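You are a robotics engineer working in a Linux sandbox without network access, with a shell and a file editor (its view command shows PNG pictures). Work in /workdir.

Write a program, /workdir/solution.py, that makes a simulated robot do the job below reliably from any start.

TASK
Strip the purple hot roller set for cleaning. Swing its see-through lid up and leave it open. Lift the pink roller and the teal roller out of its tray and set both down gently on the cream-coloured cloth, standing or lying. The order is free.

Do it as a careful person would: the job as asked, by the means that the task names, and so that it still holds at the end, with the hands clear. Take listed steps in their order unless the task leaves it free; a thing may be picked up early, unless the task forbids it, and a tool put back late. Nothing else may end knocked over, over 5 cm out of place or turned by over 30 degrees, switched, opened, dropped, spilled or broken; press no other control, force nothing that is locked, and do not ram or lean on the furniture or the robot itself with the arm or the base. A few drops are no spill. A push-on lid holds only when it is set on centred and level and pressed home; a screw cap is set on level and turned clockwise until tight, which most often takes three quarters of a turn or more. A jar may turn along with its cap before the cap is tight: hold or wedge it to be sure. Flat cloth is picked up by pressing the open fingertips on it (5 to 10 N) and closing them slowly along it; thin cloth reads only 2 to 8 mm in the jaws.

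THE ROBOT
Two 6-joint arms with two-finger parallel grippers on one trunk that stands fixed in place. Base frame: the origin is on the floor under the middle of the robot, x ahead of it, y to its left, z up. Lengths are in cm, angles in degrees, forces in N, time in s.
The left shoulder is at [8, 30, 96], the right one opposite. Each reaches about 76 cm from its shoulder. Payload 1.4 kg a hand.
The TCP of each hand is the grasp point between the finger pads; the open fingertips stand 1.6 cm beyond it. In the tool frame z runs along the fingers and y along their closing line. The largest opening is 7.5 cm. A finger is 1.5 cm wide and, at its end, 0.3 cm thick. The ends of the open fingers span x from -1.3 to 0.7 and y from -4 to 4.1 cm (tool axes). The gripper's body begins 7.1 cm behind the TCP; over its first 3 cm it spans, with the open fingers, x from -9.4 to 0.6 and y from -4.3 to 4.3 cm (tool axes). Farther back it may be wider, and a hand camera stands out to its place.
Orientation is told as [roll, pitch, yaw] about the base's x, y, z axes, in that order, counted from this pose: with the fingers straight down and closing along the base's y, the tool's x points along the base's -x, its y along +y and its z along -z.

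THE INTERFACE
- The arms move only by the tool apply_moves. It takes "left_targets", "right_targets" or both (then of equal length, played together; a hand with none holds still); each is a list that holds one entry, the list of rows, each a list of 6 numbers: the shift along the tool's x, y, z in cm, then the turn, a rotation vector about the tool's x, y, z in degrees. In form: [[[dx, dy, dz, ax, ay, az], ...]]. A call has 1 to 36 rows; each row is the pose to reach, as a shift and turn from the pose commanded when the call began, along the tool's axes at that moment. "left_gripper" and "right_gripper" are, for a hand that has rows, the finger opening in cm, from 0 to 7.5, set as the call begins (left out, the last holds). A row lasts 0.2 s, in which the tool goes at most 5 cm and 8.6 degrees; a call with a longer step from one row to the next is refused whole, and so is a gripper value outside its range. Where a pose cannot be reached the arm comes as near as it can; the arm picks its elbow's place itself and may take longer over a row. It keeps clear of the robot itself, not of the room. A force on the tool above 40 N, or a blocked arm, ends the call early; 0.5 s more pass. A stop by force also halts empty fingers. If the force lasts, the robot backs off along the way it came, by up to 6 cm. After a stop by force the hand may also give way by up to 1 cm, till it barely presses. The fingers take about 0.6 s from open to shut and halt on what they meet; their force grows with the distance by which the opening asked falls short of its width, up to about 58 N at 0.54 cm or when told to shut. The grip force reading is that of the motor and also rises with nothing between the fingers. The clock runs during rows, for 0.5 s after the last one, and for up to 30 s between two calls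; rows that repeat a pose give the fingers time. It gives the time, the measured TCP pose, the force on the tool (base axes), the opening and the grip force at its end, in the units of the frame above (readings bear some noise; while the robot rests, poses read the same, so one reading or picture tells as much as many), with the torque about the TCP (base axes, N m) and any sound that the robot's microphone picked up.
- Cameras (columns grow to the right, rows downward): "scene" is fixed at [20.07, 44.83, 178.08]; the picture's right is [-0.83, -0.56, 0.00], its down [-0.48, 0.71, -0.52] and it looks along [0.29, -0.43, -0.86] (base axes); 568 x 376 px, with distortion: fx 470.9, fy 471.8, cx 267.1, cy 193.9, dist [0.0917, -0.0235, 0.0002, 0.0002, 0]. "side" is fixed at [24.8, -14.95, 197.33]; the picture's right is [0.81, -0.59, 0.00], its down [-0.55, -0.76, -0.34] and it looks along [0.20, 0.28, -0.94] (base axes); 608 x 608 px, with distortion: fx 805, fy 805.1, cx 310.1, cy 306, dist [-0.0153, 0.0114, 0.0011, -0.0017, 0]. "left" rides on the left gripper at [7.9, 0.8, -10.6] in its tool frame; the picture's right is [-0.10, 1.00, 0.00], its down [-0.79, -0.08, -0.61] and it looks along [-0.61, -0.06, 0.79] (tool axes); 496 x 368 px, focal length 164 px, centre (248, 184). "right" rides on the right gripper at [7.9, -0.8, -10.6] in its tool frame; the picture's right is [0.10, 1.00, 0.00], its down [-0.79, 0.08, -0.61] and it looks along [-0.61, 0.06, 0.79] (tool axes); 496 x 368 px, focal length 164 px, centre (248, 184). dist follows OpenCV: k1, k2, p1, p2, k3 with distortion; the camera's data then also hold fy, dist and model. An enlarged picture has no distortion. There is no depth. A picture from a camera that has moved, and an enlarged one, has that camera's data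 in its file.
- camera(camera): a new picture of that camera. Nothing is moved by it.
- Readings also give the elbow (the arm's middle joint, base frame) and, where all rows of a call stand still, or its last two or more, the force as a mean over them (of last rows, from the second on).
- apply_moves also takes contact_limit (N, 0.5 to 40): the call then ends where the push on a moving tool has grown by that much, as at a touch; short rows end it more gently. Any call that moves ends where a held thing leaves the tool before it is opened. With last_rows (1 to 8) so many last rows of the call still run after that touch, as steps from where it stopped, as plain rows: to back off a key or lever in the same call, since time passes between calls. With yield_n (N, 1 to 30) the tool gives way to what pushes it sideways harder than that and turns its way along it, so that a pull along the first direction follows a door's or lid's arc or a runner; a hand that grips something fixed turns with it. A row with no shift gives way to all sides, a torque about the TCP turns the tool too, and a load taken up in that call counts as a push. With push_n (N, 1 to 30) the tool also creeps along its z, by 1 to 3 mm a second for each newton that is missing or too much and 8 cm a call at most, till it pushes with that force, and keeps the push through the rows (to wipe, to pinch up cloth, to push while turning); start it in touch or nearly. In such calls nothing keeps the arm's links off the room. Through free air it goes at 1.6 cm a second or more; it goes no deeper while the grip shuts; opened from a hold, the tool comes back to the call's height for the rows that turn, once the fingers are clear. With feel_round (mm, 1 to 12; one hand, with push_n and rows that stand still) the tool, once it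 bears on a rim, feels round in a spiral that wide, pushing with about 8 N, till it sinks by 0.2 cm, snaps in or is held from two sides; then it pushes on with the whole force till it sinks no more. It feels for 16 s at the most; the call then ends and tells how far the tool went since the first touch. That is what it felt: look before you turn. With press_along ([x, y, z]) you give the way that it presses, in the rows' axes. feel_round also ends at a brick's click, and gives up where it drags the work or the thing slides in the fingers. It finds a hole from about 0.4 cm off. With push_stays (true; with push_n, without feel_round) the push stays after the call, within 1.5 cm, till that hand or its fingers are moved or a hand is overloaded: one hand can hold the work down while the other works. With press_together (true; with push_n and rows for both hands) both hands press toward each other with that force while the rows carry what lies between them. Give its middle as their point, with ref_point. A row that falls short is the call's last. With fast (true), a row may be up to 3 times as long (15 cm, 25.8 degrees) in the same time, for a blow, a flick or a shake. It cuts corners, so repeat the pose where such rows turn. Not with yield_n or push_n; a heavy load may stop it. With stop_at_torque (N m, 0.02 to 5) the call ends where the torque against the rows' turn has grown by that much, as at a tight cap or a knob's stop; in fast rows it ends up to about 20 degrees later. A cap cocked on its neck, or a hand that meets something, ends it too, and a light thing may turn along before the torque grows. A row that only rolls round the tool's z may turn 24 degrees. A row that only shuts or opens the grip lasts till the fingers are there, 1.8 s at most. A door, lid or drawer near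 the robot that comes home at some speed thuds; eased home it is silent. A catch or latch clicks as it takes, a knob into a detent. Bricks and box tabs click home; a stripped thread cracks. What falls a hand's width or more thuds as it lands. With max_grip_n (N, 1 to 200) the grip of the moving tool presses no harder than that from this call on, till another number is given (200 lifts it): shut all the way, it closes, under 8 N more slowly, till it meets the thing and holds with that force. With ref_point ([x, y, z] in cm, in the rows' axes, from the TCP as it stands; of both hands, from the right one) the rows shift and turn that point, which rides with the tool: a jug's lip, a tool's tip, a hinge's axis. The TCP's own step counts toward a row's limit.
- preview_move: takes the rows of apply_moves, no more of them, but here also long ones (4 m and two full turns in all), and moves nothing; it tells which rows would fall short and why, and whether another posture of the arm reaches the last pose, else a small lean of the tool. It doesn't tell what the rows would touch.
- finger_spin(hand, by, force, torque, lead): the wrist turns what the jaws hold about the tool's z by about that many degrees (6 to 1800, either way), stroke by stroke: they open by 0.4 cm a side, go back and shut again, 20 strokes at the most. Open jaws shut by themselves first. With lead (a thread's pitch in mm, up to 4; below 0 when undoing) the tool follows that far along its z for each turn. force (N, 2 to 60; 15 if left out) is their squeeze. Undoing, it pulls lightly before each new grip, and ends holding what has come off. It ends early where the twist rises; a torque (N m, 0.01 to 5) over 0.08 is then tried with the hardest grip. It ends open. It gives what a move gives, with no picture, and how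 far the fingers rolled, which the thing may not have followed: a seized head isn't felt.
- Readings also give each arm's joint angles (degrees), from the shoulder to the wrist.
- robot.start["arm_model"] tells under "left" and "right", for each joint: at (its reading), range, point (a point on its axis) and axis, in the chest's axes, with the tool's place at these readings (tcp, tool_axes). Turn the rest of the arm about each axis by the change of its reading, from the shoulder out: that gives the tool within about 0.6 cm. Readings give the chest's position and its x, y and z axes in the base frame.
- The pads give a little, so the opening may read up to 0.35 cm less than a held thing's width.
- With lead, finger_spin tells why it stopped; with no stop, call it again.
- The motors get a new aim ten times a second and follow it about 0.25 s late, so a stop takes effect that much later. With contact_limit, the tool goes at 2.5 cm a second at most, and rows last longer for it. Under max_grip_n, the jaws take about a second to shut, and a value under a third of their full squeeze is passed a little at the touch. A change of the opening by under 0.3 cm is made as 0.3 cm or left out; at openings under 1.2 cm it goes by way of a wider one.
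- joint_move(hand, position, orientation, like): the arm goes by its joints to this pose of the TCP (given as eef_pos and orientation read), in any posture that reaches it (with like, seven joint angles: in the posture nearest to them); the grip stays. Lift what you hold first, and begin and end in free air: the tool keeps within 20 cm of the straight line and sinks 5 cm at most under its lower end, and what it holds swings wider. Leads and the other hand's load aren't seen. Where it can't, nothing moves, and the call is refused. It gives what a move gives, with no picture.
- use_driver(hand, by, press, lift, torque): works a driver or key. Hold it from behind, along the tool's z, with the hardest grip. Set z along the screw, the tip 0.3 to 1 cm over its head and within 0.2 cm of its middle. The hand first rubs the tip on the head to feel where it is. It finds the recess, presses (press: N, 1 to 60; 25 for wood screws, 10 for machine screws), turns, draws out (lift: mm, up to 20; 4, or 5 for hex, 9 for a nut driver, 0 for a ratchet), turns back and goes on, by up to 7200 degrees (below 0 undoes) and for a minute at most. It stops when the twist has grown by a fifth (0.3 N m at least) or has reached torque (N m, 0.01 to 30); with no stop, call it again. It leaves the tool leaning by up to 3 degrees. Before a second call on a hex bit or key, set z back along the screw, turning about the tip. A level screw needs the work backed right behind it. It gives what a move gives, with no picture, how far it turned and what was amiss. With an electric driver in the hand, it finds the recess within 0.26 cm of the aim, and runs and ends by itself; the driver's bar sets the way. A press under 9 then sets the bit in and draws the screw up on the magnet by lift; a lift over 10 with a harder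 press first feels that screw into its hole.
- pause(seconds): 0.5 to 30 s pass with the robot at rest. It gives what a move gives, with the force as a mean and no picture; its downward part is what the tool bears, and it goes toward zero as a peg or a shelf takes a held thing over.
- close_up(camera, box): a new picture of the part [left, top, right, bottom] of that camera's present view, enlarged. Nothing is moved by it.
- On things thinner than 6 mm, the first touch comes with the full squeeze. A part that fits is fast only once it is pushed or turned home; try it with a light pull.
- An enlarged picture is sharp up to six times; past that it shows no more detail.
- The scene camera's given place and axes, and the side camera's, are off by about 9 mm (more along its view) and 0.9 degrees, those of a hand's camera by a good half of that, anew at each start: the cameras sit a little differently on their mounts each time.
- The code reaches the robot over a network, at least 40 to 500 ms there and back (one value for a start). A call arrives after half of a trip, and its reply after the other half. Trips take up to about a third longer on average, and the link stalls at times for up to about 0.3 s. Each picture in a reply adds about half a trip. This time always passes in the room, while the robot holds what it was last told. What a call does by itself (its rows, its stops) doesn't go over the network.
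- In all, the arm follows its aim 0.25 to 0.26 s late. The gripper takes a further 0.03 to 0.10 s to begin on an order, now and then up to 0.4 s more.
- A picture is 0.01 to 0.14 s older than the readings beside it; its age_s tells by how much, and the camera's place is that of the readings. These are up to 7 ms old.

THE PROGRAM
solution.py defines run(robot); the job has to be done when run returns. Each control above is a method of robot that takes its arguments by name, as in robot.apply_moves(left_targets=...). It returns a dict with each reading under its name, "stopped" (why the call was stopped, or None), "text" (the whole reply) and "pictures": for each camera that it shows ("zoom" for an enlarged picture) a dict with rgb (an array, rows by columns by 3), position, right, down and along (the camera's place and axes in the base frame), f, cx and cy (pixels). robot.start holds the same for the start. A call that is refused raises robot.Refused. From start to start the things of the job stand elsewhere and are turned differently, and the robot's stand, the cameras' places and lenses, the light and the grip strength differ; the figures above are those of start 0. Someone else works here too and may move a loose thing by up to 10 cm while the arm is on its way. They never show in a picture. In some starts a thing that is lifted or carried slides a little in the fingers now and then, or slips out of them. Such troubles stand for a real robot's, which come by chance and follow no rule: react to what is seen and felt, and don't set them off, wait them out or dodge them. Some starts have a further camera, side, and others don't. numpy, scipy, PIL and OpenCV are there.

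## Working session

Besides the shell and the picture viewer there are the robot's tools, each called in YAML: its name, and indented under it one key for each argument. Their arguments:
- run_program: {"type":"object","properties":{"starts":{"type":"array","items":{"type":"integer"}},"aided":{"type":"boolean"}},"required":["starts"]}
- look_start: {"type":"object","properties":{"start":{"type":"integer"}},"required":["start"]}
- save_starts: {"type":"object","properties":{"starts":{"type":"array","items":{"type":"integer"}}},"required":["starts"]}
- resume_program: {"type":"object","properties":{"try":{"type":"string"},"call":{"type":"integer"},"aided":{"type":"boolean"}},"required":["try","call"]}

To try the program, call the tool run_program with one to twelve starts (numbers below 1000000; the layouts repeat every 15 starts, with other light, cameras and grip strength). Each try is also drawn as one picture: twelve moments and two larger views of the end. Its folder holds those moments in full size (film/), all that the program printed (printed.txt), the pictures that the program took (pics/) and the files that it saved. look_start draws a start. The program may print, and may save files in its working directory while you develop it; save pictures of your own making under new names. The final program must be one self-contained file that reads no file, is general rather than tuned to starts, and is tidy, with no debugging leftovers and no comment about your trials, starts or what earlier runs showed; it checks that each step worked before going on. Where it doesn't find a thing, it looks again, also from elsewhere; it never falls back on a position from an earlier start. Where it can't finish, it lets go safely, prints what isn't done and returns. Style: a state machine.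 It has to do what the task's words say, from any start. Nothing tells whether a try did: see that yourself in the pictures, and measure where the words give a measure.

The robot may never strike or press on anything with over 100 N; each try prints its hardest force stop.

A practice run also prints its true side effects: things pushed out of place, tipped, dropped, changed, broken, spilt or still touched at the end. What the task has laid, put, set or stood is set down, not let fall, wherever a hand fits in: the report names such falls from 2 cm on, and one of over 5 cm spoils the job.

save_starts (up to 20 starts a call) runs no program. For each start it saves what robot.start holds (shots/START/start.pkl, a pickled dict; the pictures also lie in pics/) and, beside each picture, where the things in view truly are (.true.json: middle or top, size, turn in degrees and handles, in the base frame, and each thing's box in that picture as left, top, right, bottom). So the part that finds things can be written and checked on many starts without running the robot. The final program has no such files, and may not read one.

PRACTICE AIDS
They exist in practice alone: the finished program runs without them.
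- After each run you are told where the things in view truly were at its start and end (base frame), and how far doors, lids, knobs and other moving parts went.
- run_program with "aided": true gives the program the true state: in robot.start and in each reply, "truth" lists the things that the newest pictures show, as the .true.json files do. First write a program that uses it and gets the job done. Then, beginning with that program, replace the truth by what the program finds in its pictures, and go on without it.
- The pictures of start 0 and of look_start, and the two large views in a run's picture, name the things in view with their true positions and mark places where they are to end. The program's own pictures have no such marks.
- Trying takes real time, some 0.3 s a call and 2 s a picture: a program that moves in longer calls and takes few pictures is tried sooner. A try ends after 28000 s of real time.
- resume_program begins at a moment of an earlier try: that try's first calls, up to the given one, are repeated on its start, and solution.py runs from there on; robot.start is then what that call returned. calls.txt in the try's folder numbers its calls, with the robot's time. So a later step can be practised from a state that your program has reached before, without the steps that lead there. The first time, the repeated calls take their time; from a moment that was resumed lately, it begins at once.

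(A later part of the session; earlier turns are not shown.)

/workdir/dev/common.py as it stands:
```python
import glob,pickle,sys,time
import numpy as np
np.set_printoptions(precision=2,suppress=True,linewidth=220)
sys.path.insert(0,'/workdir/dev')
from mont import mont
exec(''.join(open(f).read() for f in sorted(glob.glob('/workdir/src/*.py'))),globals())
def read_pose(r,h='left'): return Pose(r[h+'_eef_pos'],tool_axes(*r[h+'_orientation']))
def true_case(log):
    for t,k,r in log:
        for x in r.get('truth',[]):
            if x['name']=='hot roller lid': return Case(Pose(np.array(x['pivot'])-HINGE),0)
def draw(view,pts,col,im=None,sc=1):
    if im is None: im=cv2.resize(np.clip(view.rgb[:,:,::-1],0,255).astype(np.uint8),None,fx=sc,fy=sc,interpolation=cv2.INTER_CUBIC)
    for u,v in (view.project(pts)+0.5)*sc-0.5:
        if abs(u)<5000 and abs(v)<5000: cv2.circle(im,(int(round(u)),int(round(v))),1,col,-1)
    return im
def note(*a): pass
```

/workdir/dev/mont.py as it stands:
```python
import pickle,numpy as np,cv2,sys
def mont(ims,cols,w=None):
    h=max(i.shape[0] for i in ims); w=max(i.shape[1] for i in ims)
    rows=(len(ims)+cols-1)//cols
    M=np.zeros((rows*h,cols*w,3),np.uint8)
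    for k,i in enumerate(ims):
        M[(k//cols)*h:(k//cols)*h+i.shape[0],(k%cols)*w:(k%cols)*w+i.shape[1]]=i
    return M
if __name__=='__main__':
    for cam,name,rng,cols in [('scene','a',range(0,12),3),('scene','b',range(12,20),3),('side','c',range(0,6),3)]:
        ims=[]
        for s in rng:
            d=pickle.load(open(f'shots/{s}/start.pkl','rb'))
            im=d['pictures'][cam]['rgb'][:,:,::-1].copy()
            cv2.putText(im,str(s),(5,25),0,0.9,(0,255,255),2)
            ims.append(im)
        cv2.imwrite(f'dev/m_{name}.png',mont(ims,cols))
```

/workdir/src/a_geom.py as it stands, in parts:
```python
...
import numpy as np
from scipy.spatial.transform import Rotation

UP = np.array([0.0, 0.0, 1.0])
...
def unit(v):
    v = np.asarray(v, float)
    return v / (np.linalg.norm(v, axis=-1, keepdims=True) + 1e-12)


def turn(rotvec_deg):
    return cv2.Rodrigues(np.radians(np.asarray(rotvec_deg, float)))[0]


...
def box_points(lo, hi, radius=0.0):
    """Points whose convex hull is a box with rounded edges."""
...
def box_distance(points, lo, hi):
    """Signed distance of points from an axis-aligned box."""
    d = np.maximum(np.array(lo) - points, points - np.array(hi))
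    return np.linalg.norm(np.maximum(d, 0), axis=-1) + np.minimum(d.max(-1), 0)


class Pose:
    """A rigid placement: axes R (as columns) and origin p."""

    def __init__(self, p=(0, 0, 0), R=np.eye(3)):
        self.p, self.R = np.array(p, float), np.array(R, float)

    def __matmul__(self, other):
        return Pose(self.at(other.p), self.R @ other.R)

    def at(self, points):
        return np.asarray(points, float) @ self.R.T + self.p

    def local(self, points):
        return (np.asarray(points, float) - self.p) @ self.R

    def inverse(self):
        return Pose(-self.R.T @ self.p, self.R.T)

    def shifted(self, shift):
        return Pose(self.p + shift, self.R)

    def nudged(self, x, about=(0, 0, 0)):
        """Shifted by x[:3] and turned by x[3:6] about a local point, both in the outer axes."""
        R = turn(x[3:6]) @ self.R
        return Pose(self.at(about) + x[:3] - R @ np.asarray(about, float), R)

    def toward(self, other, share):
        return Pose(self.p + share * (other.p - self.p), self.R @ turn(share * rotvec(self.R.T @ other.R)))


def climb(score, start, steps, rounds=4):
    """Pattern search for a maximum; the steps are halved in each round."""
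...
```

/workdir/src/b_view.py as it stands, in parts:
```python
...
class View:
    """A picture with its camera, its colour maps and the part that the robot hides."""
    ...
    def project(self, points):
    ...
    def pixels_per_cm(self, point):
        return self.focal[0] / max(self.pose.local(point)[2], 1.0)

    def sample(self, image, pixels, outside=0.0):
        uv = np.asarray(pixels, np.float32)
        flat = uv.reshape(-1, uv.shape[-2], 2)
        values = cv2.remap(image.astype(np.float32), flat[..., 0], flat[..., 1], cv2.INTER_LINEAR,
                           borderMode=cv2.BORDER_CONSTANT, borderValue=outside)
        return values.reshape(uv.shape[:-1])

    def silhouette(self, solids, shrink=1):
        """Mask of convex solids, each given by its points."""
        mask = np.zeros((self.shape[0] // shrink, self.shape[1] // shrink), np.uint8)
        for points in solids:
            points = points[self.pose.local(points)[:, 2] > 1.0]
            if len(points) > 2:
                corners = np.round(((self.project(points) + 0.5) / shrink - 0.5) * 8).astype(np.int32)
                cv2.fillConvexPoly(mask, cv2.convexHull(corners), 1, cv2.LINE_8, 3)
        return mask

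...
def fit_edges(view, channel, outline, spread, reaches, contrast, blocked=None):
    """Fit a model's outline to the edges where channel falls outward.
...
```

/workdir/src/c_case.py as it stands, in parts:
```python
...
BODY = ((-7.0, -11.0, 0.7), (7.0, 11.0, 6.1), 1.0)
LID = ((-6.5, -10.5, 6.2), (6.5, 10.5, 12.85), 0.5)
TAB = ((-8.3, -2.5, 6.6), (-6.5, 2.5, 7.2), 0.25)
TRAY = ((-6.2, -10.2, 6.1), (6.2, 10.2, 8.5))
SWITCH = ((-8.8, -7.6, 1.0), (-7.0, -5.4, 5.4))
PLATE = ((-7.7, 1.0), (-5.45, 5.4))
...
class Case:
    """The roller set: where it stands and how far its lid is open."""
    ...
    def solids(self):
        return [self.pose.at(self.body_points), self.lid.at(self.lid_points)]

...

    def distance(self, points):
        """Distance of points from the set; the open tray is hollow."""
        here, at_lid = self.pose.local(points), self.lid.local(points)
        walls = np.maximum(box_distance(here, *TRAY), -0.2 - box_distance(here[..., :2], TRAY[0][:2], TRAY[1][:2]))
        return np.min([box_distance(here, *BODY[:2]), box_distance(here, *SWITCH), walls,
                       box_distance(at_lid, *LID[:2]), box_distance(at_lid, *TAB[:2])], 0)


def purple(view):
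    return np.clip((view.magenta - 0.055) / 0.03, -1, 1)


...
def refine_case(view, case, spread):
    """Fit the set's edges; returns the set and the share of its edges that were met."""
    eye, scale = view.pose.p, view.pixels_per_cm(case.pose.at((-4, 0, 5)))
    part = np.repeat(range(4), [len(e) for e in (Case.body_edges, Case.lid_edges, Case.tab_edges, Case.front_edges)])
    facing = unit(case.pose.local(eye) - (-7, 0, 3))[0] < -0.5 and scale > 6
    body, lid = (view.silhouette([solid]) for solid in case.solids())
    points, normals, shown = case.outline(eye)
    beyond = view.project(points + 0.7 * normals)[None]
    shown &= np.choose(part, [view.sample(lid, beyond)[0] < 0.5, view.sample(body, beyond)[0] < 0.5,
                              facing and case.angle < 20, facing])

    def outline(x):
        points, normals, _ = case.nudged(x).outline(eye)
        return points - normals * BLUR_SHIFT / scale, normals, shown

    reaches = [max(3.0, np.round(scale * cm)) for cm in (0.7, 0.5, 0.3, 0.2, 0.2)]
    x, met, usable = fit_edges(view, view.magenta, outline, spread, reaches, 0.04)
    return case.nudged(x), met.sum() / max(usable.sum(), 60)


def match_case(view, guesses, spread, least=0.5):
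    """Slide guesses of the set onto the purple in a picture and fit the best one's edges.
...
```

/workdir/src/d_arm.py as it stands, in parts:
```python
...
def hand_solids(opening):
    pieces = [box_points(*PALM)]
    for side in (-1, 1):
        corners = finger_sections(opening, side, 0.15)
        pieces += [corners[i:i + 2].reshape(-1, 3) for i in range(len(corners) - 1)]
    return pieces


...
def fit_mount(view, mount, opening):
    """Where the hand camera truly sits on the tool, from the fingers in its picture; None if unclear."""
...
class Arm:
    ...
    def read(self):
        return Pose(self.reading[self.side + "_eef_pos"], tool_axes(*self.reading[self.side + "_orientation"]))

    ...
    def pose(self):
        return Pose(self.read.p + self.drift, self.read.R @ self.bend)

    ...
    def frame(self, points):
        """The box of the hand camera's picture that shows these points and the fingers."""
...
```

View /workdir/dev/v.png

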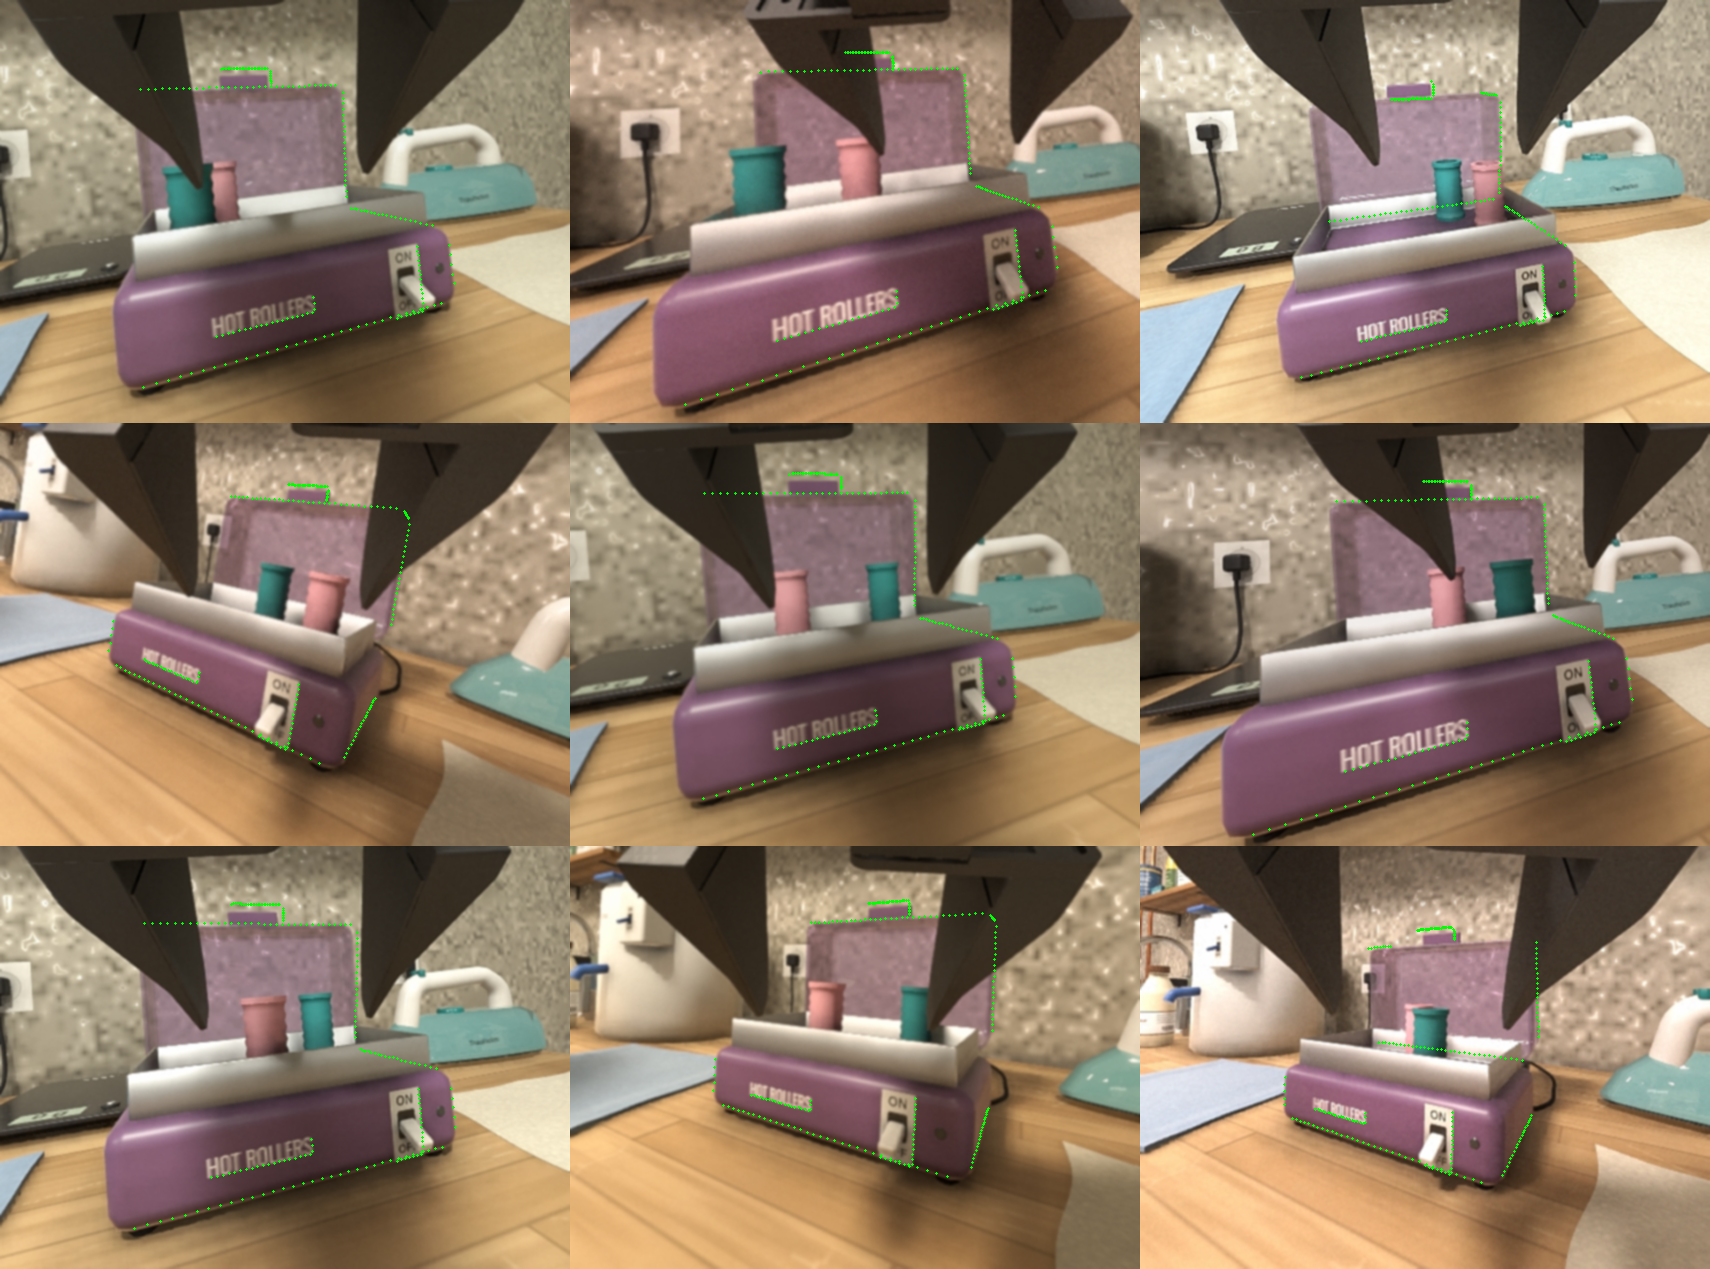

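```bash
cd /workdir; python3 - <<'EOF'
s=open('src/c_case.py').read()
s=s.replace("LID = ((-6.5, -10.5, 6.2),","LID = ((-6.5, -10.5, 5.7),")
s=s.replace("""                              facing and case.angle < 20, facing])""","""                              facing, facing])""")
s=s.replace("""    body, lid = (view.silhouette([solid]) for solid in case.solids())
""","""    body = view.silhouette([case.pose.at(np.vstack([Case.body_points, Case.tray_points]))])
    lid = view.silhouette([case.lid.at(Case.lid_points), case.pose.at(Case.tray_points)])
""")
open('src/c_case.py','w').write(s)
EOF
cat >> dev/common.py <<'EOF'
def things(log,n=None):
    T={}
    for t,k,r in log[:None if n is None else n+1]:
        tr=r.get('truth',[]); rl=[x for x in tr if x['name']=='hair roller']
        for x in tr: T[x['name']]=x
        if len(rl)==2: T['rollers']=rl
    return T
RUNS=['runs/008_start1']+[f'runs/009_start{s}' for s in (3,7,8,14,20,27,39)]
EOF
cat > dev/t11.py <<'EOF'
from common import *
ims=[]
def med(v,mask): 
    mask=(cv2.erode(mask.astype(np.uint8),np.ones((3,3)))>0)&~v.hidden
    return np.array([np.median(c[mask]) for c in (v.magenta,v.warmth,v.light/100)]) if mask.sum()>10 else np.zeros(3)
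def cyl(c,z0=-.3,z1=2.7,r=1.2): return np.array([(c[0]+r*np.cos(a),c[1]+r*np.sin(a),c[2]+z) for a in np.linspace(0,6.28,16) for z in(z0,z1)])
for run in RUNS:
    log=pickle.load(open(run+'/log.pkl','rb')); F=[f for f in pickle.load(open(run+'/fits.pkl','rb')) if f[5]>45]; T=things(log); tc=true_case(log); ang=T['hot roller lid']['now']
    o=[]
    for n,vp,vR,cp,cR,a,sh in F:
        v=View(log[n][2]['pictures']['zoom']); v.pose=Pose(vp,vR); v.hidden=cv2.dilate(((v.light<70)&(abs(v.magenta)<.07)).astype(np.uint8),np.ones((5,5)))>0
        c,sh=refine_case(v,Case(Pose(cp,cR),a),[1.2]*3+[2]*3+[5]); o.append(c.angle-ang)
    v.pose=tc.pose@c.pose.inverse()@v.pose; views=[('hand',v)]
    for n in range(len(log)-1,0,-1):
        t,k,r=log[n]
        if t=='camera' and k['camera'] in('scene','side') and len(views)<3:
            v=View(r['pictures'][k['camera']]); c=match_case(v,[Case(tc.pose,88)],[4,4,.5,.5,.5,3,8],0.3); o.append(c.angle-ang); o.append(c.quality)
            v.pose=tc.pose@c.pose.inverse()@v.pose; views.append((k['camera'],v))
            u=(v.project(tc.pose.at([0,0,10]))).astype(int); h=int(v.pixels_per_cm(tc.pose.p)*20)
            ims.append(cv2.resize(cv2.copyMakeBorder(r['pictures'][k['camera']]['rgb'][:,:,::-1],300,300,300,300,0)[u[1]+300-h:u[1]+300+h,u[0]+300-h:u[0]+300+h],(290,290)))
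    print(run[5:],np.round(o,1))
    oc=Case(tc.pose,ang)
    for name,v in views[:2]:
        cols=sorted([med(v,v.silhouette([cyl(r['centre'])])>0) for r in T['rollers']],key=lambda c:c[0])
        cl=np.array(T['cotton handkerchief']['corners']); cl=cl.mean(0)+(cl-cl.mean(0))*.8
        print('  ',name[:4],'teal',cols[0],'pink',cols[1],'body',med(v,(v.silhouette(oc.solids()[:1])>0)&(v.magenta>.08)&(v.silhouette([tc.pose.at(Case.tray_points)])==0)),'lid',med(v,v.silhouette(oc.solids()[1:])>0),
          'cloth',med(v,v.silhouette([cl])>0),'wood',med(v,v.silhouette([tc.pose.at(box_points((-18,-10,0),(-11,10,0.1)))])>0))
cv2.imwrite('dev/v.png',mont(ims,6))
EOF
python3 dev/t11.py
```

```text
008_start1 [-3.  -2.2 -2.4  0.3 -6.   0.5  1.5  0.9]
   hand teal [-0.22 -0.18  0.82] pink [0.14 0.13 1.37] body [0.16 0.09 0.92] lid [0.09 0.05 1.29] cloth [-0.02  0.12  0.99] wood [-0.    0.19  1.62]
   side teal [-0.2  -0.13  0.29] pink [0.15 0.16 0.52] body [0.13 0.13 0.43] lid [0.01 0.09 1.2 ] cloth [-0.01  0.11  1.47] wood [0.   0.17 1.38]
009_start3 [-2.  -1.9 -2.   1.4 -1.1  1.   0.1  1. ]
   hand teal [-0.21 -0.19  0.83] pink [0.14 0.1  1.36] body [0.17 0.05 0.96] lid [0.09 0.03 1.29] cloth [-0.02  0.1   0.94] wood [-0.01  0.16  1.62]
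   side teal [-0.16 -0.07  0.23] pink [0.16 0.18 0.52] body [0.16 0.07 1.22] lid [0.1  0.08 1.16] cloth [-0.01  0.11  1.91] wood [0.   0.2  1.71]Traceback (most recent call last):
  File "/workdir/dev/t11.py", line 17, in <module>
    v=View(r['pictures'][k['camera']]); c=match_case(v,[Case(tc.pose,88)],[4,4,.5,.5,.5,3,8],0.3); o.append(c.angle-ang); o.append(c.quality)
                                                                                                            ^^^^^^^
AttributeError: 'NoneType' object has no attribute 'angle'
```

View /workdir/dev/v.png

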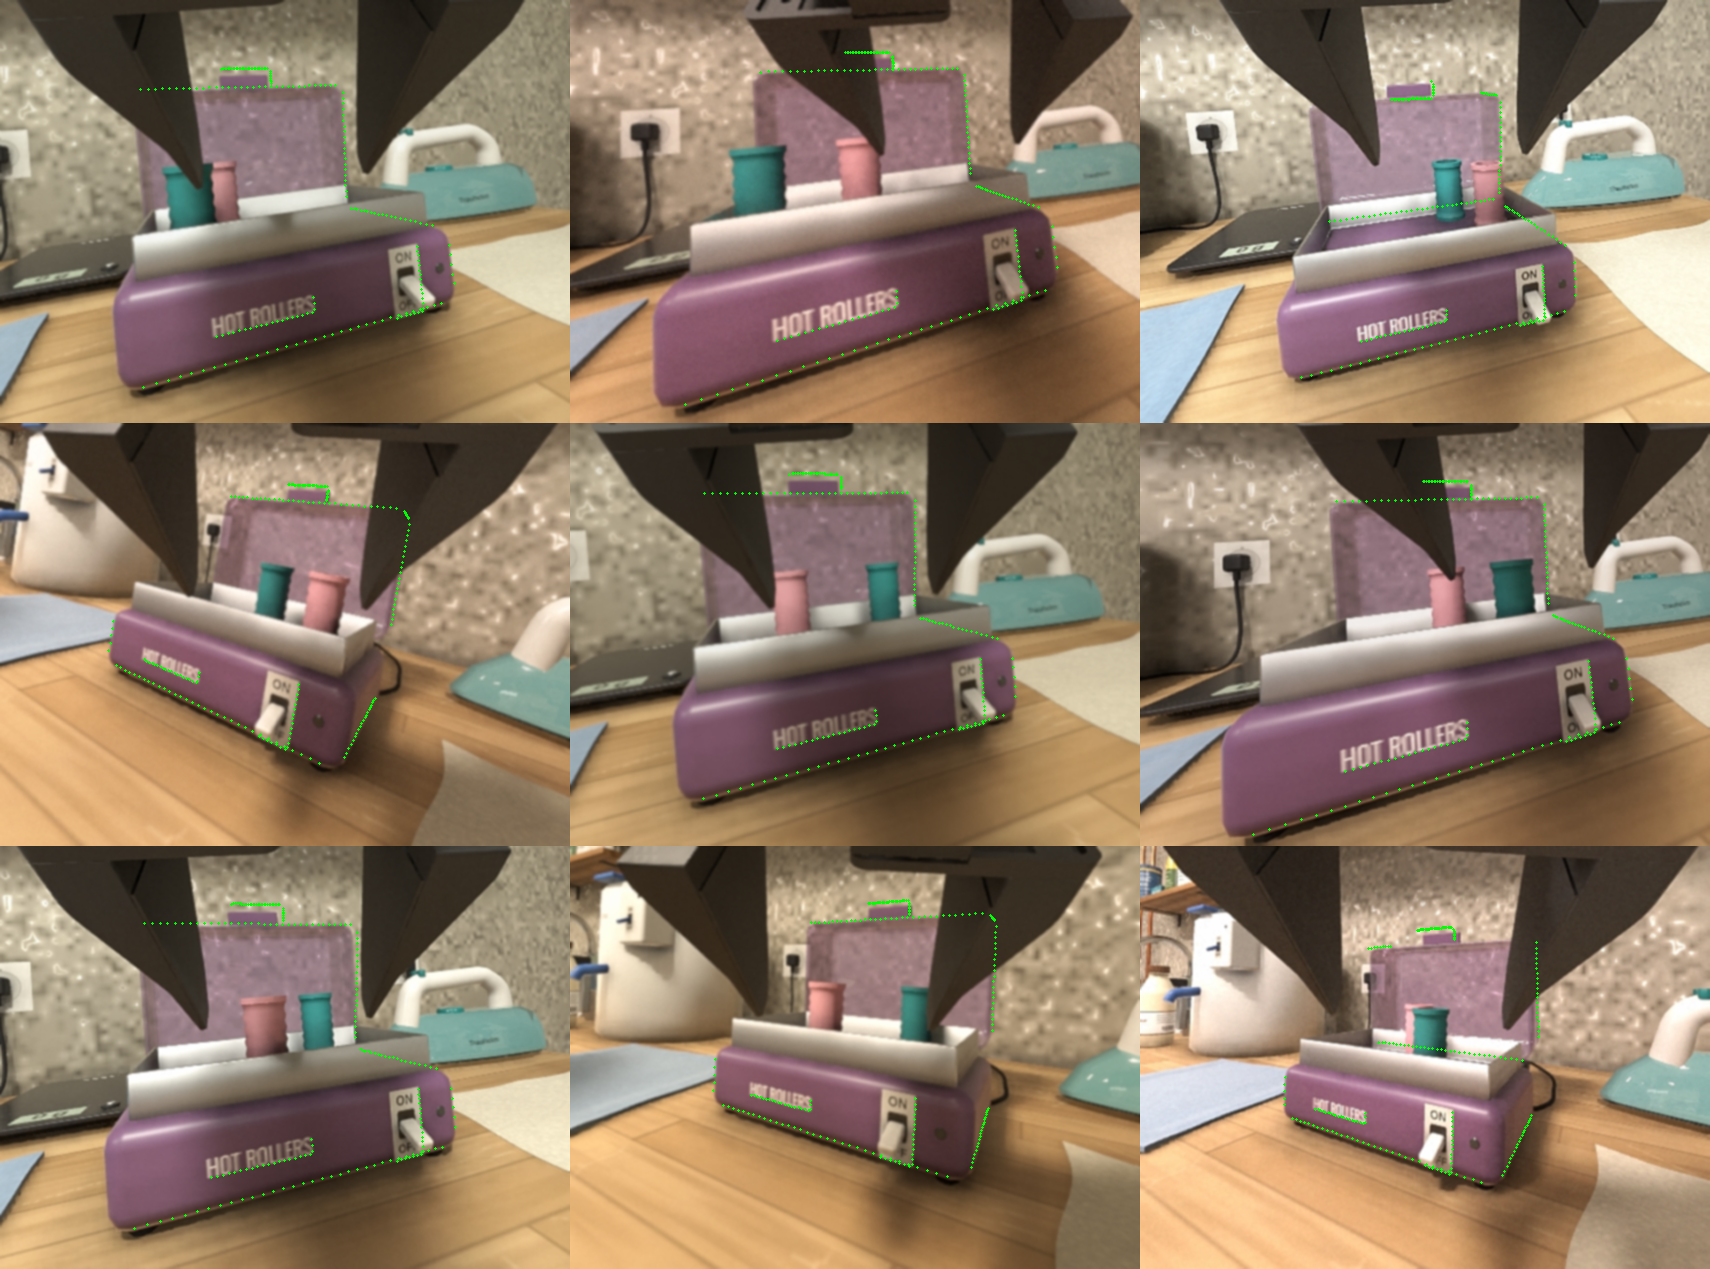

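```bash
cd /workdir; python3 - <<'EOF'
s=open('dev/t11.py').read()
s=s.replace("0.3); o.append(c.angle-ang); o.append(c.quality)","0.3); c=c or tc; o.append(c.angle-ang); o.append(c.quality)").replace("for name,v in views[:2]:","for name,v in views[::2]:")
open('dev/t11.py','w').write(s)
EOF
python3 dev/t11.py
```

```text
008_start1 [-3.  -2.2 -2.4  0.3 -6.   0.5  1.5  0.9]
   hand teal [-0.22 -0.18  0.82] pink [0.14 0.13 1.37] body [0.16 0.09 0.92] lid [0.09 0.05 1.29] cloth [-0.02  0.12  0.99] wood [-0.    0.19  1.62]
   scen teal [-0.22 -0.22  1.  ] pink [0.13 0.09 1.89] body [0.17 0.05 1.23] lid [0.1  0.04 1.25] cloth [-0.01  0.07  2.03] wood [-0.01  0.16  1.8 ]
009_start3 [-2.  -1.9 -2.   1.4 -1.1  1.   0.1  1. ]
   hand teal [-0.21 -0.19  0.83] pink [0.14 0.1  1.36] body [0.17 0.05 0.96] lid [0.09 0.03 1.29] cloth [-0.02  0.1   0.94] wood [-0.01  0.16  1.62]
   scen teal [-0.2  -0.18  0.44] pink [0.16 0.12 0.81] body [0.15 0.07 0.51] lid [0.1  0.04 0.97] cloth [-0.01  0.07  1.7 ] wood [-0.01  0.16  1.49]
009_start7 [ -1.5  -2.1  -2.2   0.6 -88.8   0.    0.8   1. ]
   hand teal [-0.18 -0.18  0.74] pink [0.14 0.11 1.44] body [0.16 0.05 0.98] lid [0.09 0.03 1.39] cloth [-0.01  0.09  1.11] wood [-0.01  0.16  1.76]
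   scen teal [-0.21 -0.23  0.77] pink [0.14 0.08 1.22] body [0.18 0.03 0.76] lid [0.11 0.01 0.96] cloth [-0.01  0.04  1.68] wood [-0.01  0.14  1.41]
009_start8 [-2.  -2.1 -2.1 -0.3  0.2  0.9  1.2  1. ]
   hand teal [-0.17 -0.19  1.15] pink [0.13 0.09 1.89] body [0.16 0.04 1.2 ] lid [0.09 0.02 1.61] cloth [0. 0. 0.] wood [-0.01  0.14  1.98]
   scen teal [-0.22 -0.21  0.74] pink [0.14 0.1  1.29] body [0.17 0.05 0.73] lid [0.11 0.03 0.99] cloth [-0.01  0.07  1.7 ] wood [-0.01  0.17  1.48]
009_start14 [-3.  -1.8 -2.1  0.8 -1.3  0.9  0.6  1. ]
   hand teal [-0.21 -0.16  0.86] pink [0.13 0.14 1.52] body [0.16 0.09 1.01] lid [0.09 0.06 1.39] cloth [-0.01  0.13  1.09] wood [-0.    0.19  1.72]
   scen teal [-0.23 -0.22  1.  ] pink [0.13 0.11 1.78] body [0.18 0.06 1.08] lid [0.1  0.05 1.12] cloth [-0.01  0.08  1.89] wood [-0.    0.17  1.65]
009_start20 [-4.6 -1.8 -1.8 -1.5 -0.1  0.9  3.2  0.9]
   hand teal [-0.22 -0.19  0.83] pink [0.14 0.13 1.4 ] body [0.17 0.08 0.89] lid [0.1  0.05 1.22] cloth [0. 0. 0.] wood [-0.01  0.18  1.62]
   scen teal [-0.23 -0.22  1.  ] pink [0.14 0.11 1.76] body [0.17 0.05 1.1 ] lid [0.1  0.04 1.15] cloth [-0.01  0.07  1.92] wood [-0.01  0.17  1.63]
009_start27 [-1.2 -1.8 -2.1 -1.  -1.   0.9  1.2  1. ]
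   hand teal [-0.22 -0.17  0.97] pink [-0.2  -0.15  1.29] body [0.17 0.08 1.16] lid [0.09 0.06 1.5 ] cloth [-0.01  0.11  1.33] wood [-0.    0.18  1.92]
   scen teal [-0.21 -0.18  0.6 ] pink [0.15 0.12 1.11] body [0.15 0.1  0.48] lid [0.09 0.05 0.92] cloth [-0.01  0.08  1.72] wood [-0.    0.17  1.54]
009_start39 [-1.8 -2.4 -2.1  0.5 -0.4  0.9 -0.6  1. ]
   hand teal [-0.23 -0.17  0.93] pink [0.14 0.16 1.41] body [0.16 0.1  0.96] lid [0.09 0.07 1.35] cloth [-0.01  0.13  1.09] wood [-0.    0.2   1.68]
   scen teal [-0.24 -0.16  0.48] pink [0.15 0.17 0.82] body [0.15 0.12 0.51] lid [0.1  0.08 0.99] cloth [-0.01  0.1   1.85] wood [-0.    0.19  1.58]
```

View /workdir/dev/v.png

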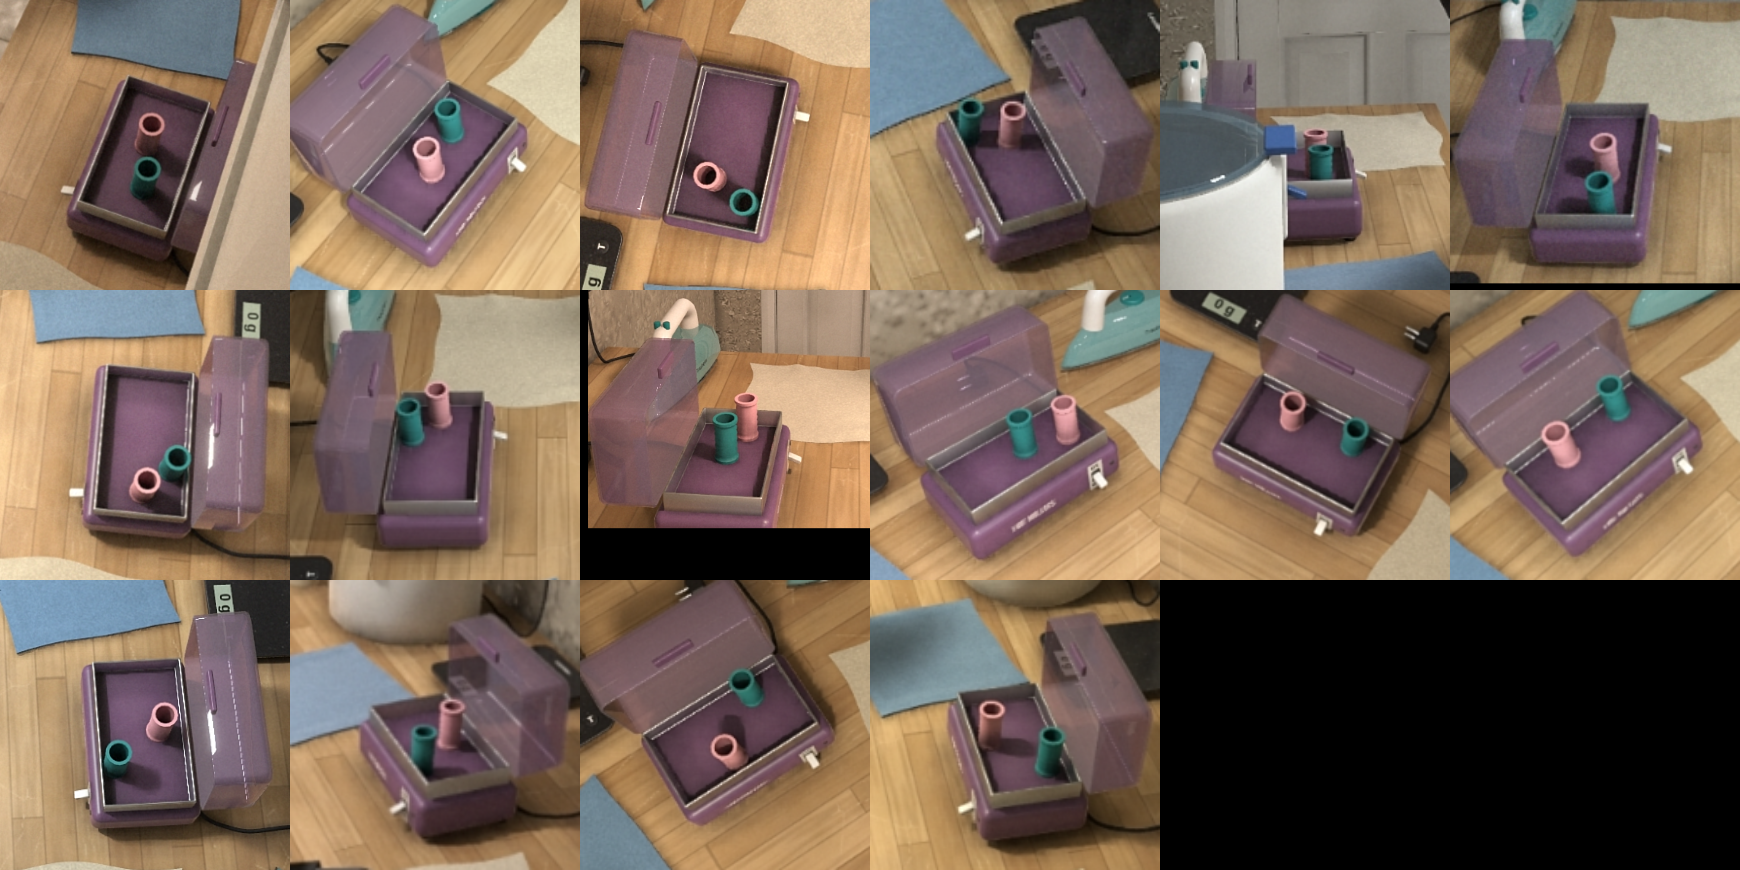

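```bash
cd /workdir; python3 - <<'EOF'
s=open('src/c_case.py').read()
s=s.replace('''    def distance(self, points):''','''    def hides(self, eye, points):
        """Whether the set stands between an eye and points."""
        return np.any([ray_meets(frame.local(points), frame.local(eye), *box[:2]) for frame, box in
                       [(self.lid, LID), (self.pose, BODY)] + [(self.pose, wall) for wall in WALLS]], 0)

    def distance(self, points):''')
old=s[s.index("        walls = np.maximum("):s.index("def purple(view)")]
s=s.replace(old,'''        return np.min([box_distance(here, *box[:2]) for box in (BODY, SWITCH) + WALLS]
                      + [box_distance(at_lid, *box[:2]) for box in LID_WALLS + (TAB,)], 0)

    def in_tray(self, points):
        return box_distance(self.pose.local(points)[..., :2], TRAY[0][:2], TRAY[1][:2]) < 0


''')
s=s.replace('''        """Distance of points from the set; the open tray is hollow."""\n''','')
s=s.replace("TRAY = ((-6.2, -10.2, 6.1), (6.2, 10.2, 8.5))\n","""TRAY = ((-6.1, -10.1, 6.1), (6.1, 10.1, 8.5))
WALLS = (((-6.1, -10.1, 6.1), (-5.8, 10.1, 8.5)), ((5.8, -10.1, 6.1), (6.1, 10.1, 8.5)),
         ((-6.1, -10.1, 6.1), (6.1, -9.8, 8.5)), ((-6.1, 9.8, 6.1), (6.1, 10.1, 8.5)))
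LID_WALLS = (((-6.5, -10.5, 6.1), (-6.2, 10.5, 12.9)), ((6.2, -10.5, 6.1), (6.5, 10.5, 12.9)),
             ((-6.5, -10.5, 6.1), (6.5, -10.2, 12.9)), ((-6.5, 10.2, 6.1), (6.5, 10.5, 12.9)),
             ((-6.5, -10.5, 12.5), (6.5, 10.5, 12.9)))
""")
open('src/c_case.py','w').write(s)
s=open('src/a_geom.py').read()
s=s.replace('''class Pose:''','''def ray_meets(starts, end, lo, hi):
    """Whether the lines from starts to end pass through an axis-aligned box."""
    way = end - starts + 1e-9
    a, b = (np.array(lo) - starts) / way, (np.array(hi) - starts) / way
    return np.maximum(np.minimum(a, b).max(-1), 0) < np.minimum(np.maximum(a, b).min(-1), 1)


class Pose:''')
open('src/a_geom.py','w').write(s)
s=open('src/b_view.py').read()
old=s[s.index("        uv = np.asarray(pixels, np.float32)"):s.index("    def silhouette")]
s=s.replace(old,'''        uv = np.asarray(pixels, float)
        return ndimage.map_coordinates(image, [uv[..., 1], uv[..., 0]], float, order=1, cval=outside)

''')
open('src/b_view.py','w').write(s)
s=open('src/a_geom.py').read()
s=s.replace("from scipy.spatial","from scipy import ndimage\nfrom scipy.spatial")
open('src/a_geom.py','w').write(s)
EOF
cat > src/e_things.py <<'EOF'
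# ---------------------------------------------------------------- rollers and cloth

ROLLER_RADIUS, ROLLER_LENGTH = 1.55, 6.0
CLOTH_SIDE = 26


def ramp(value, width):
    return np.clip(value / width, -1, 1)


def balance(view, case):
    """Measure warmth from the set's own purple, which takes the cast of the light out of a picture."""
    body = (view.silhouette(case.solids()[:1]) > 0) & (view.magenta > 0.12) & ~view.hidden
    if body.sum() > 100:
        view.warmth = view.warmth - np.median(view.warmth[body])
    return view


def roller_likeness(view, colour):
    if colour == "teal":
        return np.minimum(ramp(-0.09 - view.magenta, 0.06), ramp(-0.13 - view.warmth, 0.06))
    return np.minimum(ramp(view.magenta - 0.075, 0.04), ramp(view.warmth + 0.6 * view.magenta - 0.105, 0.025))


class Roller:
    def __init__(self, colour, middle, axis):
        self.colour, self.middle, self.axis = colour, np.array(middle, float), unit(axis)

    @property
    def standing(self):
        return abs(self.axis[2]) > 0.7

    def points(self):
        a = unit(np.cross(self.axis, (0.6, 0.8, 0.1)))
        angles = np.linspace(0, 2 * np.pi, 12, endpoint=False)[:, None]
        ring = ROLLER_RADIUS * (np.cos(angles) * a + np.sin(angles) * np.cross(self.axis, a))
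        return np.vstack([self.middle + ring + t * self.axis for t in np.linspace(-3, 3, 5)])

    def distance(self, points):
        along = (points - self.middle) @ self.axis
        across = np.linalg.norm(points - self.middle - along[..., None] * self.axis, axis=-1)
        return box_distance(np.stack([along, across], -1), (-3, -9), (3, ROLLER_RADIUS))

    def outline(self, eye):
        """Points round its silhouette and their outward normals."""
        sight = unit(self.middle - eye)
        side = unit(np.cross(self.axis, sight))
        deep = np.cross(side, self.axis)
        points = [self.middle + t * self.axis + s * ROLLER_RADIUS * side
                  for s in (-1, 1) for t in np.linspace(-2.6, 2.6, 14)]
        normals = [s * side for s in (-1, 1) for _ in range(14)]
        for s, angle in itertools.product((-1, 1), np.radians(np.linspace(-50, 50, 7))):
            end = self.middle + 3 * s * self.axis
            far = np.sign(s * self.axis @ (eye - end)) or 1
            points.append(end + ROLLER_RADIUS * (np.sin(angle) * side + far * np.cos(angle) * deep))
            normals.append(s * self.axis)
        return np.array(points), np.array(normals)


def roller_evidence(view, likeness, case, middles, axes, other):
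    """For rollers at these places: how well the picture agrees (-1 to 1), and how much of each it shows."""
    eye = view.pose.p
    sight = unit(middles - eye)
    side = unit(np.cross(axes, sight))
    long = np.cross(sight, side)
    foreshortened = np.abs((axes * sight).sum(1))[:, None]
    half = 3 * np.sqrt(1 - foreshortened ** 2) + ROLLER_RADIUS * foreshortened
    t, s = np.array(list(itertools.product((-0.85, -0.45, 0, 0.45, 0.85), (-1.1, 0, 1.1)))).T
    inside = middles[:, None] + (3 * t)[:, None] * axes[:, None] + s[:, None] * side[:, None]
    t, s = np.array(list(itertools.product((-0.7, 0, 0.7), (-2.3, 2.3))) + [(-1.3, 0), (1.3, 0)]).T
    outside = middles[:, None] + (half * t)[..., None] * long[:, None] + s[:, None] * side[:, None]
    covered = view.hidden.astype(np.float32)
    uv = view.project(inside)
    shown = (view.sample(covered, uv, 1.0) < 0.5) & ~case.hides(eye, inside)
    if other is not None:
        behind = np.linalg.norm(middles - eye, axis=1) > np.linalg.norm(other.middle - eye)
        shown &= ~(behind[:, None] & (view.sample(view.silhouette([other.points()]), uv) > 0.5))
    around = np.maximum(view.sample(likeness, view.project(outside), -1.0), 0).mean(1)
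    return (view.sample(likeness, uv) * shown).mean(1) - 1.5 * around * shown.mean(1), shown.mean(1)


def find_roller(colour, views, case, other=None):
    """Search tray and counter for the place, standing or lying, that the pictures agree on best."""
    likeness = [roller_likeness(view, colour) for view in views]

    def resting(x, y, way):
        """Middles and axes; way is the heading of a lying roller, or NaN for a standing one."""
        standing, way = np.isnan(way), np.radians(np.nan_to_num(way))
        level = np.where(box_distance(np.c_[x, y], TRAY[0][:2], TRAY[1][:2]) < 0, TRAY[0][2], 0.2)
        axes = np.where(standing[:, None], UP, np.c_[np.cos(way), np.sin(way), 0 * way])
        return case.pose.at(np.c_[x, y, level + np.where(standing, 3, ROLLER_RADIUS)]), axes

    def score(x, y, way):
        middles, axes = resting(x, y, way)
        agree, shown = np.sum([roller_evidence(v, like, case, middles, axes, other)
                               for v, like in zip(views, likeness)], 0)
        free = case.distance(middles) > 1.0
        return np.where(free, agree / (shown + 0.3), -1) - 0.05 * ~np.isnan(way)

    x, y = np.mgrid[-30:20:0.7, -60:50:0.7].reshape(2, -1)
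    spots = resting(x, y, 0 * x)[0]
    hint = np.any([view.sample(like, view.project(spots + rise * UP), -1.0) > 0.2
                   for view, like in zip(views, likeness) for rise in (0, 3)], 0)
    found = []
    for way in [np.nan, 0, 30, 60, 90, 120, 150] if hint.any() else []:
        first = np.argmax(score(x[hint], y[hint], np.full(hint.sum(), way)))
        place, value = climb(lambda q: score(*q[:, None])[0], (x[hint][first], y[hint][first], way),
                             (0.4, 0.4, 0 if np.isnan(way) else 10), 3)
        found.append((value, Roller(colour, *np.squeeze(resting(*place[:, None])))))
    value, roller = max(found, key=lambda pair: pair[0], default=(0, None))
    note('roller', colour, float(value), roller, np.array([f[0] for f in found]))  #DEV
    return roller if value > 0.25 else None


def refine_roller(view, roller, case, spread, other=None):
    """Fit a roller's edges in a near picture; returns it and the share of edges that were met."""
    eye, scale = view.pose.p, view.pixels_per_cm(roller.middle)
    channel = -view.magenta if roller.colour == "teal" else view.magenta + view.warmth
    blocked = None
    if other is not None and np.linalg.norm(other.middle - eye) < np.linalg.norm(roller.middle - eye):
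        blocked = view.silhouette([other.points()]) > 0
    points, _ = roller.outline(eye)
    shown = ~case.hides(eye, points - 0.3 * UP)

    def moved(x):
        return Roller(roller.colour, roller.middle + x[:3], turn(x[3:]) @ roller.axis)

    def outline(x):
        return *moved(x).outline(eye), shown

    reaches = [max(3.0, np.round(scale * cm)) for cm in (0.9, 0.5, 0.3, 0.2)]
    x, met, usable = fit_edges(view, channel, outline, spread, reaches, 0.05, blocked)
    return moved(x), met.sum() / max(usable.sum(), 12)


EOF
cat >> dev/common.py <<'EOF'
def open_views(run):
    log=pickle.load(open(run+'/log.pkl','rb')); F=[f for f in pickle.load(open(run+'/fits.pkl','rb')) if f[5]>45]; T=things(log); tc=true_case(log); oc=Case(tc.pose,T['hot roller lid']['now'])
    H=[];X=[]
    for n,vp,vR,cp,cR,a,sh in F:
        v=View(log[n][2]['pictures']['zoom']); side=log[n][1]['camera']; st=log[0][2]
        w=[r[side+'_width'] for t,k,r in log[:n] if side+'_width' in r][-1]
        m=fit_mount(v,read_pose(st,side).inverse()@View(st['pictures'][side]).pose,w); v.pose=m; v.hidden=v.silhouette(hand_solids(w))>0
        v.pose=Pose(vp,vR); c,sh=refine_case(v,Case(Pose(cp,cR),a),[1.2]*3+[2]*3+[5]); v.pose=tc.pose@c.pose.inverse()@v.pose; H.append(balance(v,oc))
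    for n in range(len(log)-1,0,-1):
        t,k,r=log[n]
        if t=='camera' and k['camera'] in('scene','side') and n>12:
            v=View(r['pictures'][k['camera']]); c=match_case(v,[oc],[4,4,.5,.5,.5,3,8],0.45)
            if c: v.pose=tc.pose@c.pose.inverse()@v.pose; X.append(balance(v,oc))
    return H,X[::-1],oc,T
EOF
cat > dev/t12.py <<'EOF'
from common import *
ims=[]; last={}
def note(t,*a): last[t]=a
E=[]
for run in RUNS:
    H,X,oc,T=open_views(run); C=np.array([r['centre'] for r in T['rollers']])
    for name,views in (('scene',X[:1]),('hand',H[:1]),('all',X+H[:1])):
        o=[];other=None;t0=time.time()
        for col in('teal','pink'):
            r=find_roller(col,views,oc,other); other=r; v=last['roller']
            o.append('%s %.2f/%.2f %s'%(col,v[3][0],v[3][1:].max(),None if r is None else (r.middle-C[np.argmin(np.linalg.norm(C-r.middle,axis=1))])[:2]))
            if name=='all' and r is not None:
                c=C[np.argmin(np.linalg.norm(C-r.middle,axis=1))]
                for h in H:
                    q,sh=refine_roller(h,r,oc,[1,1,.1,.5,.5,.5]); ray=unit((c-h.pose.p)*[1,1,0]); d=q.middle-c
                    E.append((col=='pink',d@ray,np.cross(ray,d)[2],d[2],sh,np.linalg.norm(c-h.pose.p)))
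        print(run[9:],name,*o,'%.1fs'%(time.time()-t0))
    for v in (H[2],X[0]):
        im=np.dstack([roller_likeness(v,'teal')*127+128,v.light*.5,roller_likeness(v,'pink')*127+128]).astype(np.uint8); ims.append(cv2.resize(im,(372,276)))
E=np.array(E)
for k in(0,1): e=E[(E[:,0]==k)&(E[:,4]>.6)]; print(len(e),(E[:,0]==k).sum(),e.mean(0),e.std(0),abs(e).max(0))
cv2.imwrite('dev/v.png',mont(ims,4))
EOF
python3 dev/t12.py
```

```text
Traceback (most recent call last):
  File "/workdir/dev/t12.py", line 10, in <module>
    r=find_roller(col,views,oc,other); other=r; v=last['roller']
                                                  ~~~~^^^^^^^^^^
KeyError: 'roller'
```

```bash
cd /workdir; sed -i 's/^def note(\*a): pass/last={}\ndef note(t,*a): last[t]=a/' dev/common.py; sed -i 's/; last={}$//; /^def note/d' dev/t12.py; python3 dev/t12.py
```

```text
start1 scene teal 0.76/0.69 [ 0.6 -0.5] pink 0.37/0.33 [ 0.4 -0.3] 0.7s
start1 hand teal 0.77/0.57 [ 1.8 -0.5] pink 0.74/0.63 [ 2.3 -0.3] 0.6s
start1 all teal 0.86/0.21 [ 0.1 -0. ] pink 0.71/0.28 [ 0.2 -0. ] 2.2s
start3 scene teal 0.52/0.50 [0.1 0.9] pink 0.69/0.70 [0.2 1.3] 0.6s
start3 hand teal 0.73/0.56 [1.1 0.1] pink 0.67/0.64 [-1.   0.1] 0.5s
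start3 all teal 0.63/0.01 [-0.8  0.1] pink 0.58/0.40 [-0.1 -0.2] 1.9s
start7 scene teal 0.74/0.66 [ 0.3 -1.1] pink 0.69/0.66 [ 0.2 -0.8] 0.7s
start7 hand teal 0.75/0.57 [2.6 0.6] pink 0.72/0.57 [-1.6  0.1] 0.5s
start7 all teal 0.68/0.17 [-0.1 -0. ] pink 0.53/0.34 [-0.4  0.1] 1.2s
start8 scene teal 0.73/0.69 [-0.1 -0. ] pink 0.70/0.65 [-0.2  0.2] 0.7s
start8 hand teal 0.77/0.57 [ 0.6 -0.2] pink 0.77/0.57 [ 2.3 -1. ] 0.5s
start8 all teal 0.79/0.24 [-0.1  0.1] pink 0.79/0.37 [-0.1 -0.1] 1.9s
start14 scene teal 0.77/0.72 [ 0.4 -0.1] pink 0.76/0.72 [-0.5  0.6] 0.6s
start14 hand teal 0.77/0.61 [ 0.9 -0.1] pink 0.77/0.57 [ 2.2 -0.9] 0.5s
start14 all teal 0.90/0.34 [-0.3  0.1] pink 0.79/0.60 [-0.5  0.1] 2.6s
start20 scene teal 0.77/0.63 [ 0.4 -0.2] pink 0.67/0.60 [ 0.5 -0.1] 1.1s
start20 hand teal 0.77/0.56 [ 0.4 -0.2] pink 0.70/0.61 [ 1.4 -0.2] 0.9s
start20 all teal 0.90/0.66 [ 0.1 -0.1] pink 0.82/0.66 [ 0.2 -0. ] 2.6s
start27 scene teal 0.46/0.52 [1.8 3.7] pink 0.43/0.42 [0.4 0.8] 0.7s
start27 hand teal 0.73/0.57 [ 1.8 -0.7] pink 0.62/0.63 [ 0.9 -0.1] 0.5s
start27 all teal 0.55/0.06 [0.1 0.1] pink 0.71/0.42 [ 0. -0.] 2.1s
start39 scene teal 0.64/0.64 [-0.2 -0.1] pink 0.75/0.70 [-0.3 -1.1] 0.6s
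start39 hand teal 0.77/0.55 [ 0.5 -0.1] pink 0.73/0.57 [ 0.8 -0.1] 0.5s
start39 all teal 0.86/0.53 [-0.1 -0. ] pink 0.81/0.42 [ 0.1 -0.1] 1.9s
28 32 [ 0.    0.74 -0.04  0.01  0.81 27.31] [0.   0.63 0.13 0.04 0.15 3.52] [ 0.    1.94  0.29  0.1   1.   32.15]
31 32 [ 1.    0.63  0.03  0.01  0.91 26.8 ] [0.   0.61 0.09 0.04 0.09 2.79] [ 1.    1.78  0.29  0.11  1.   32.22]
```

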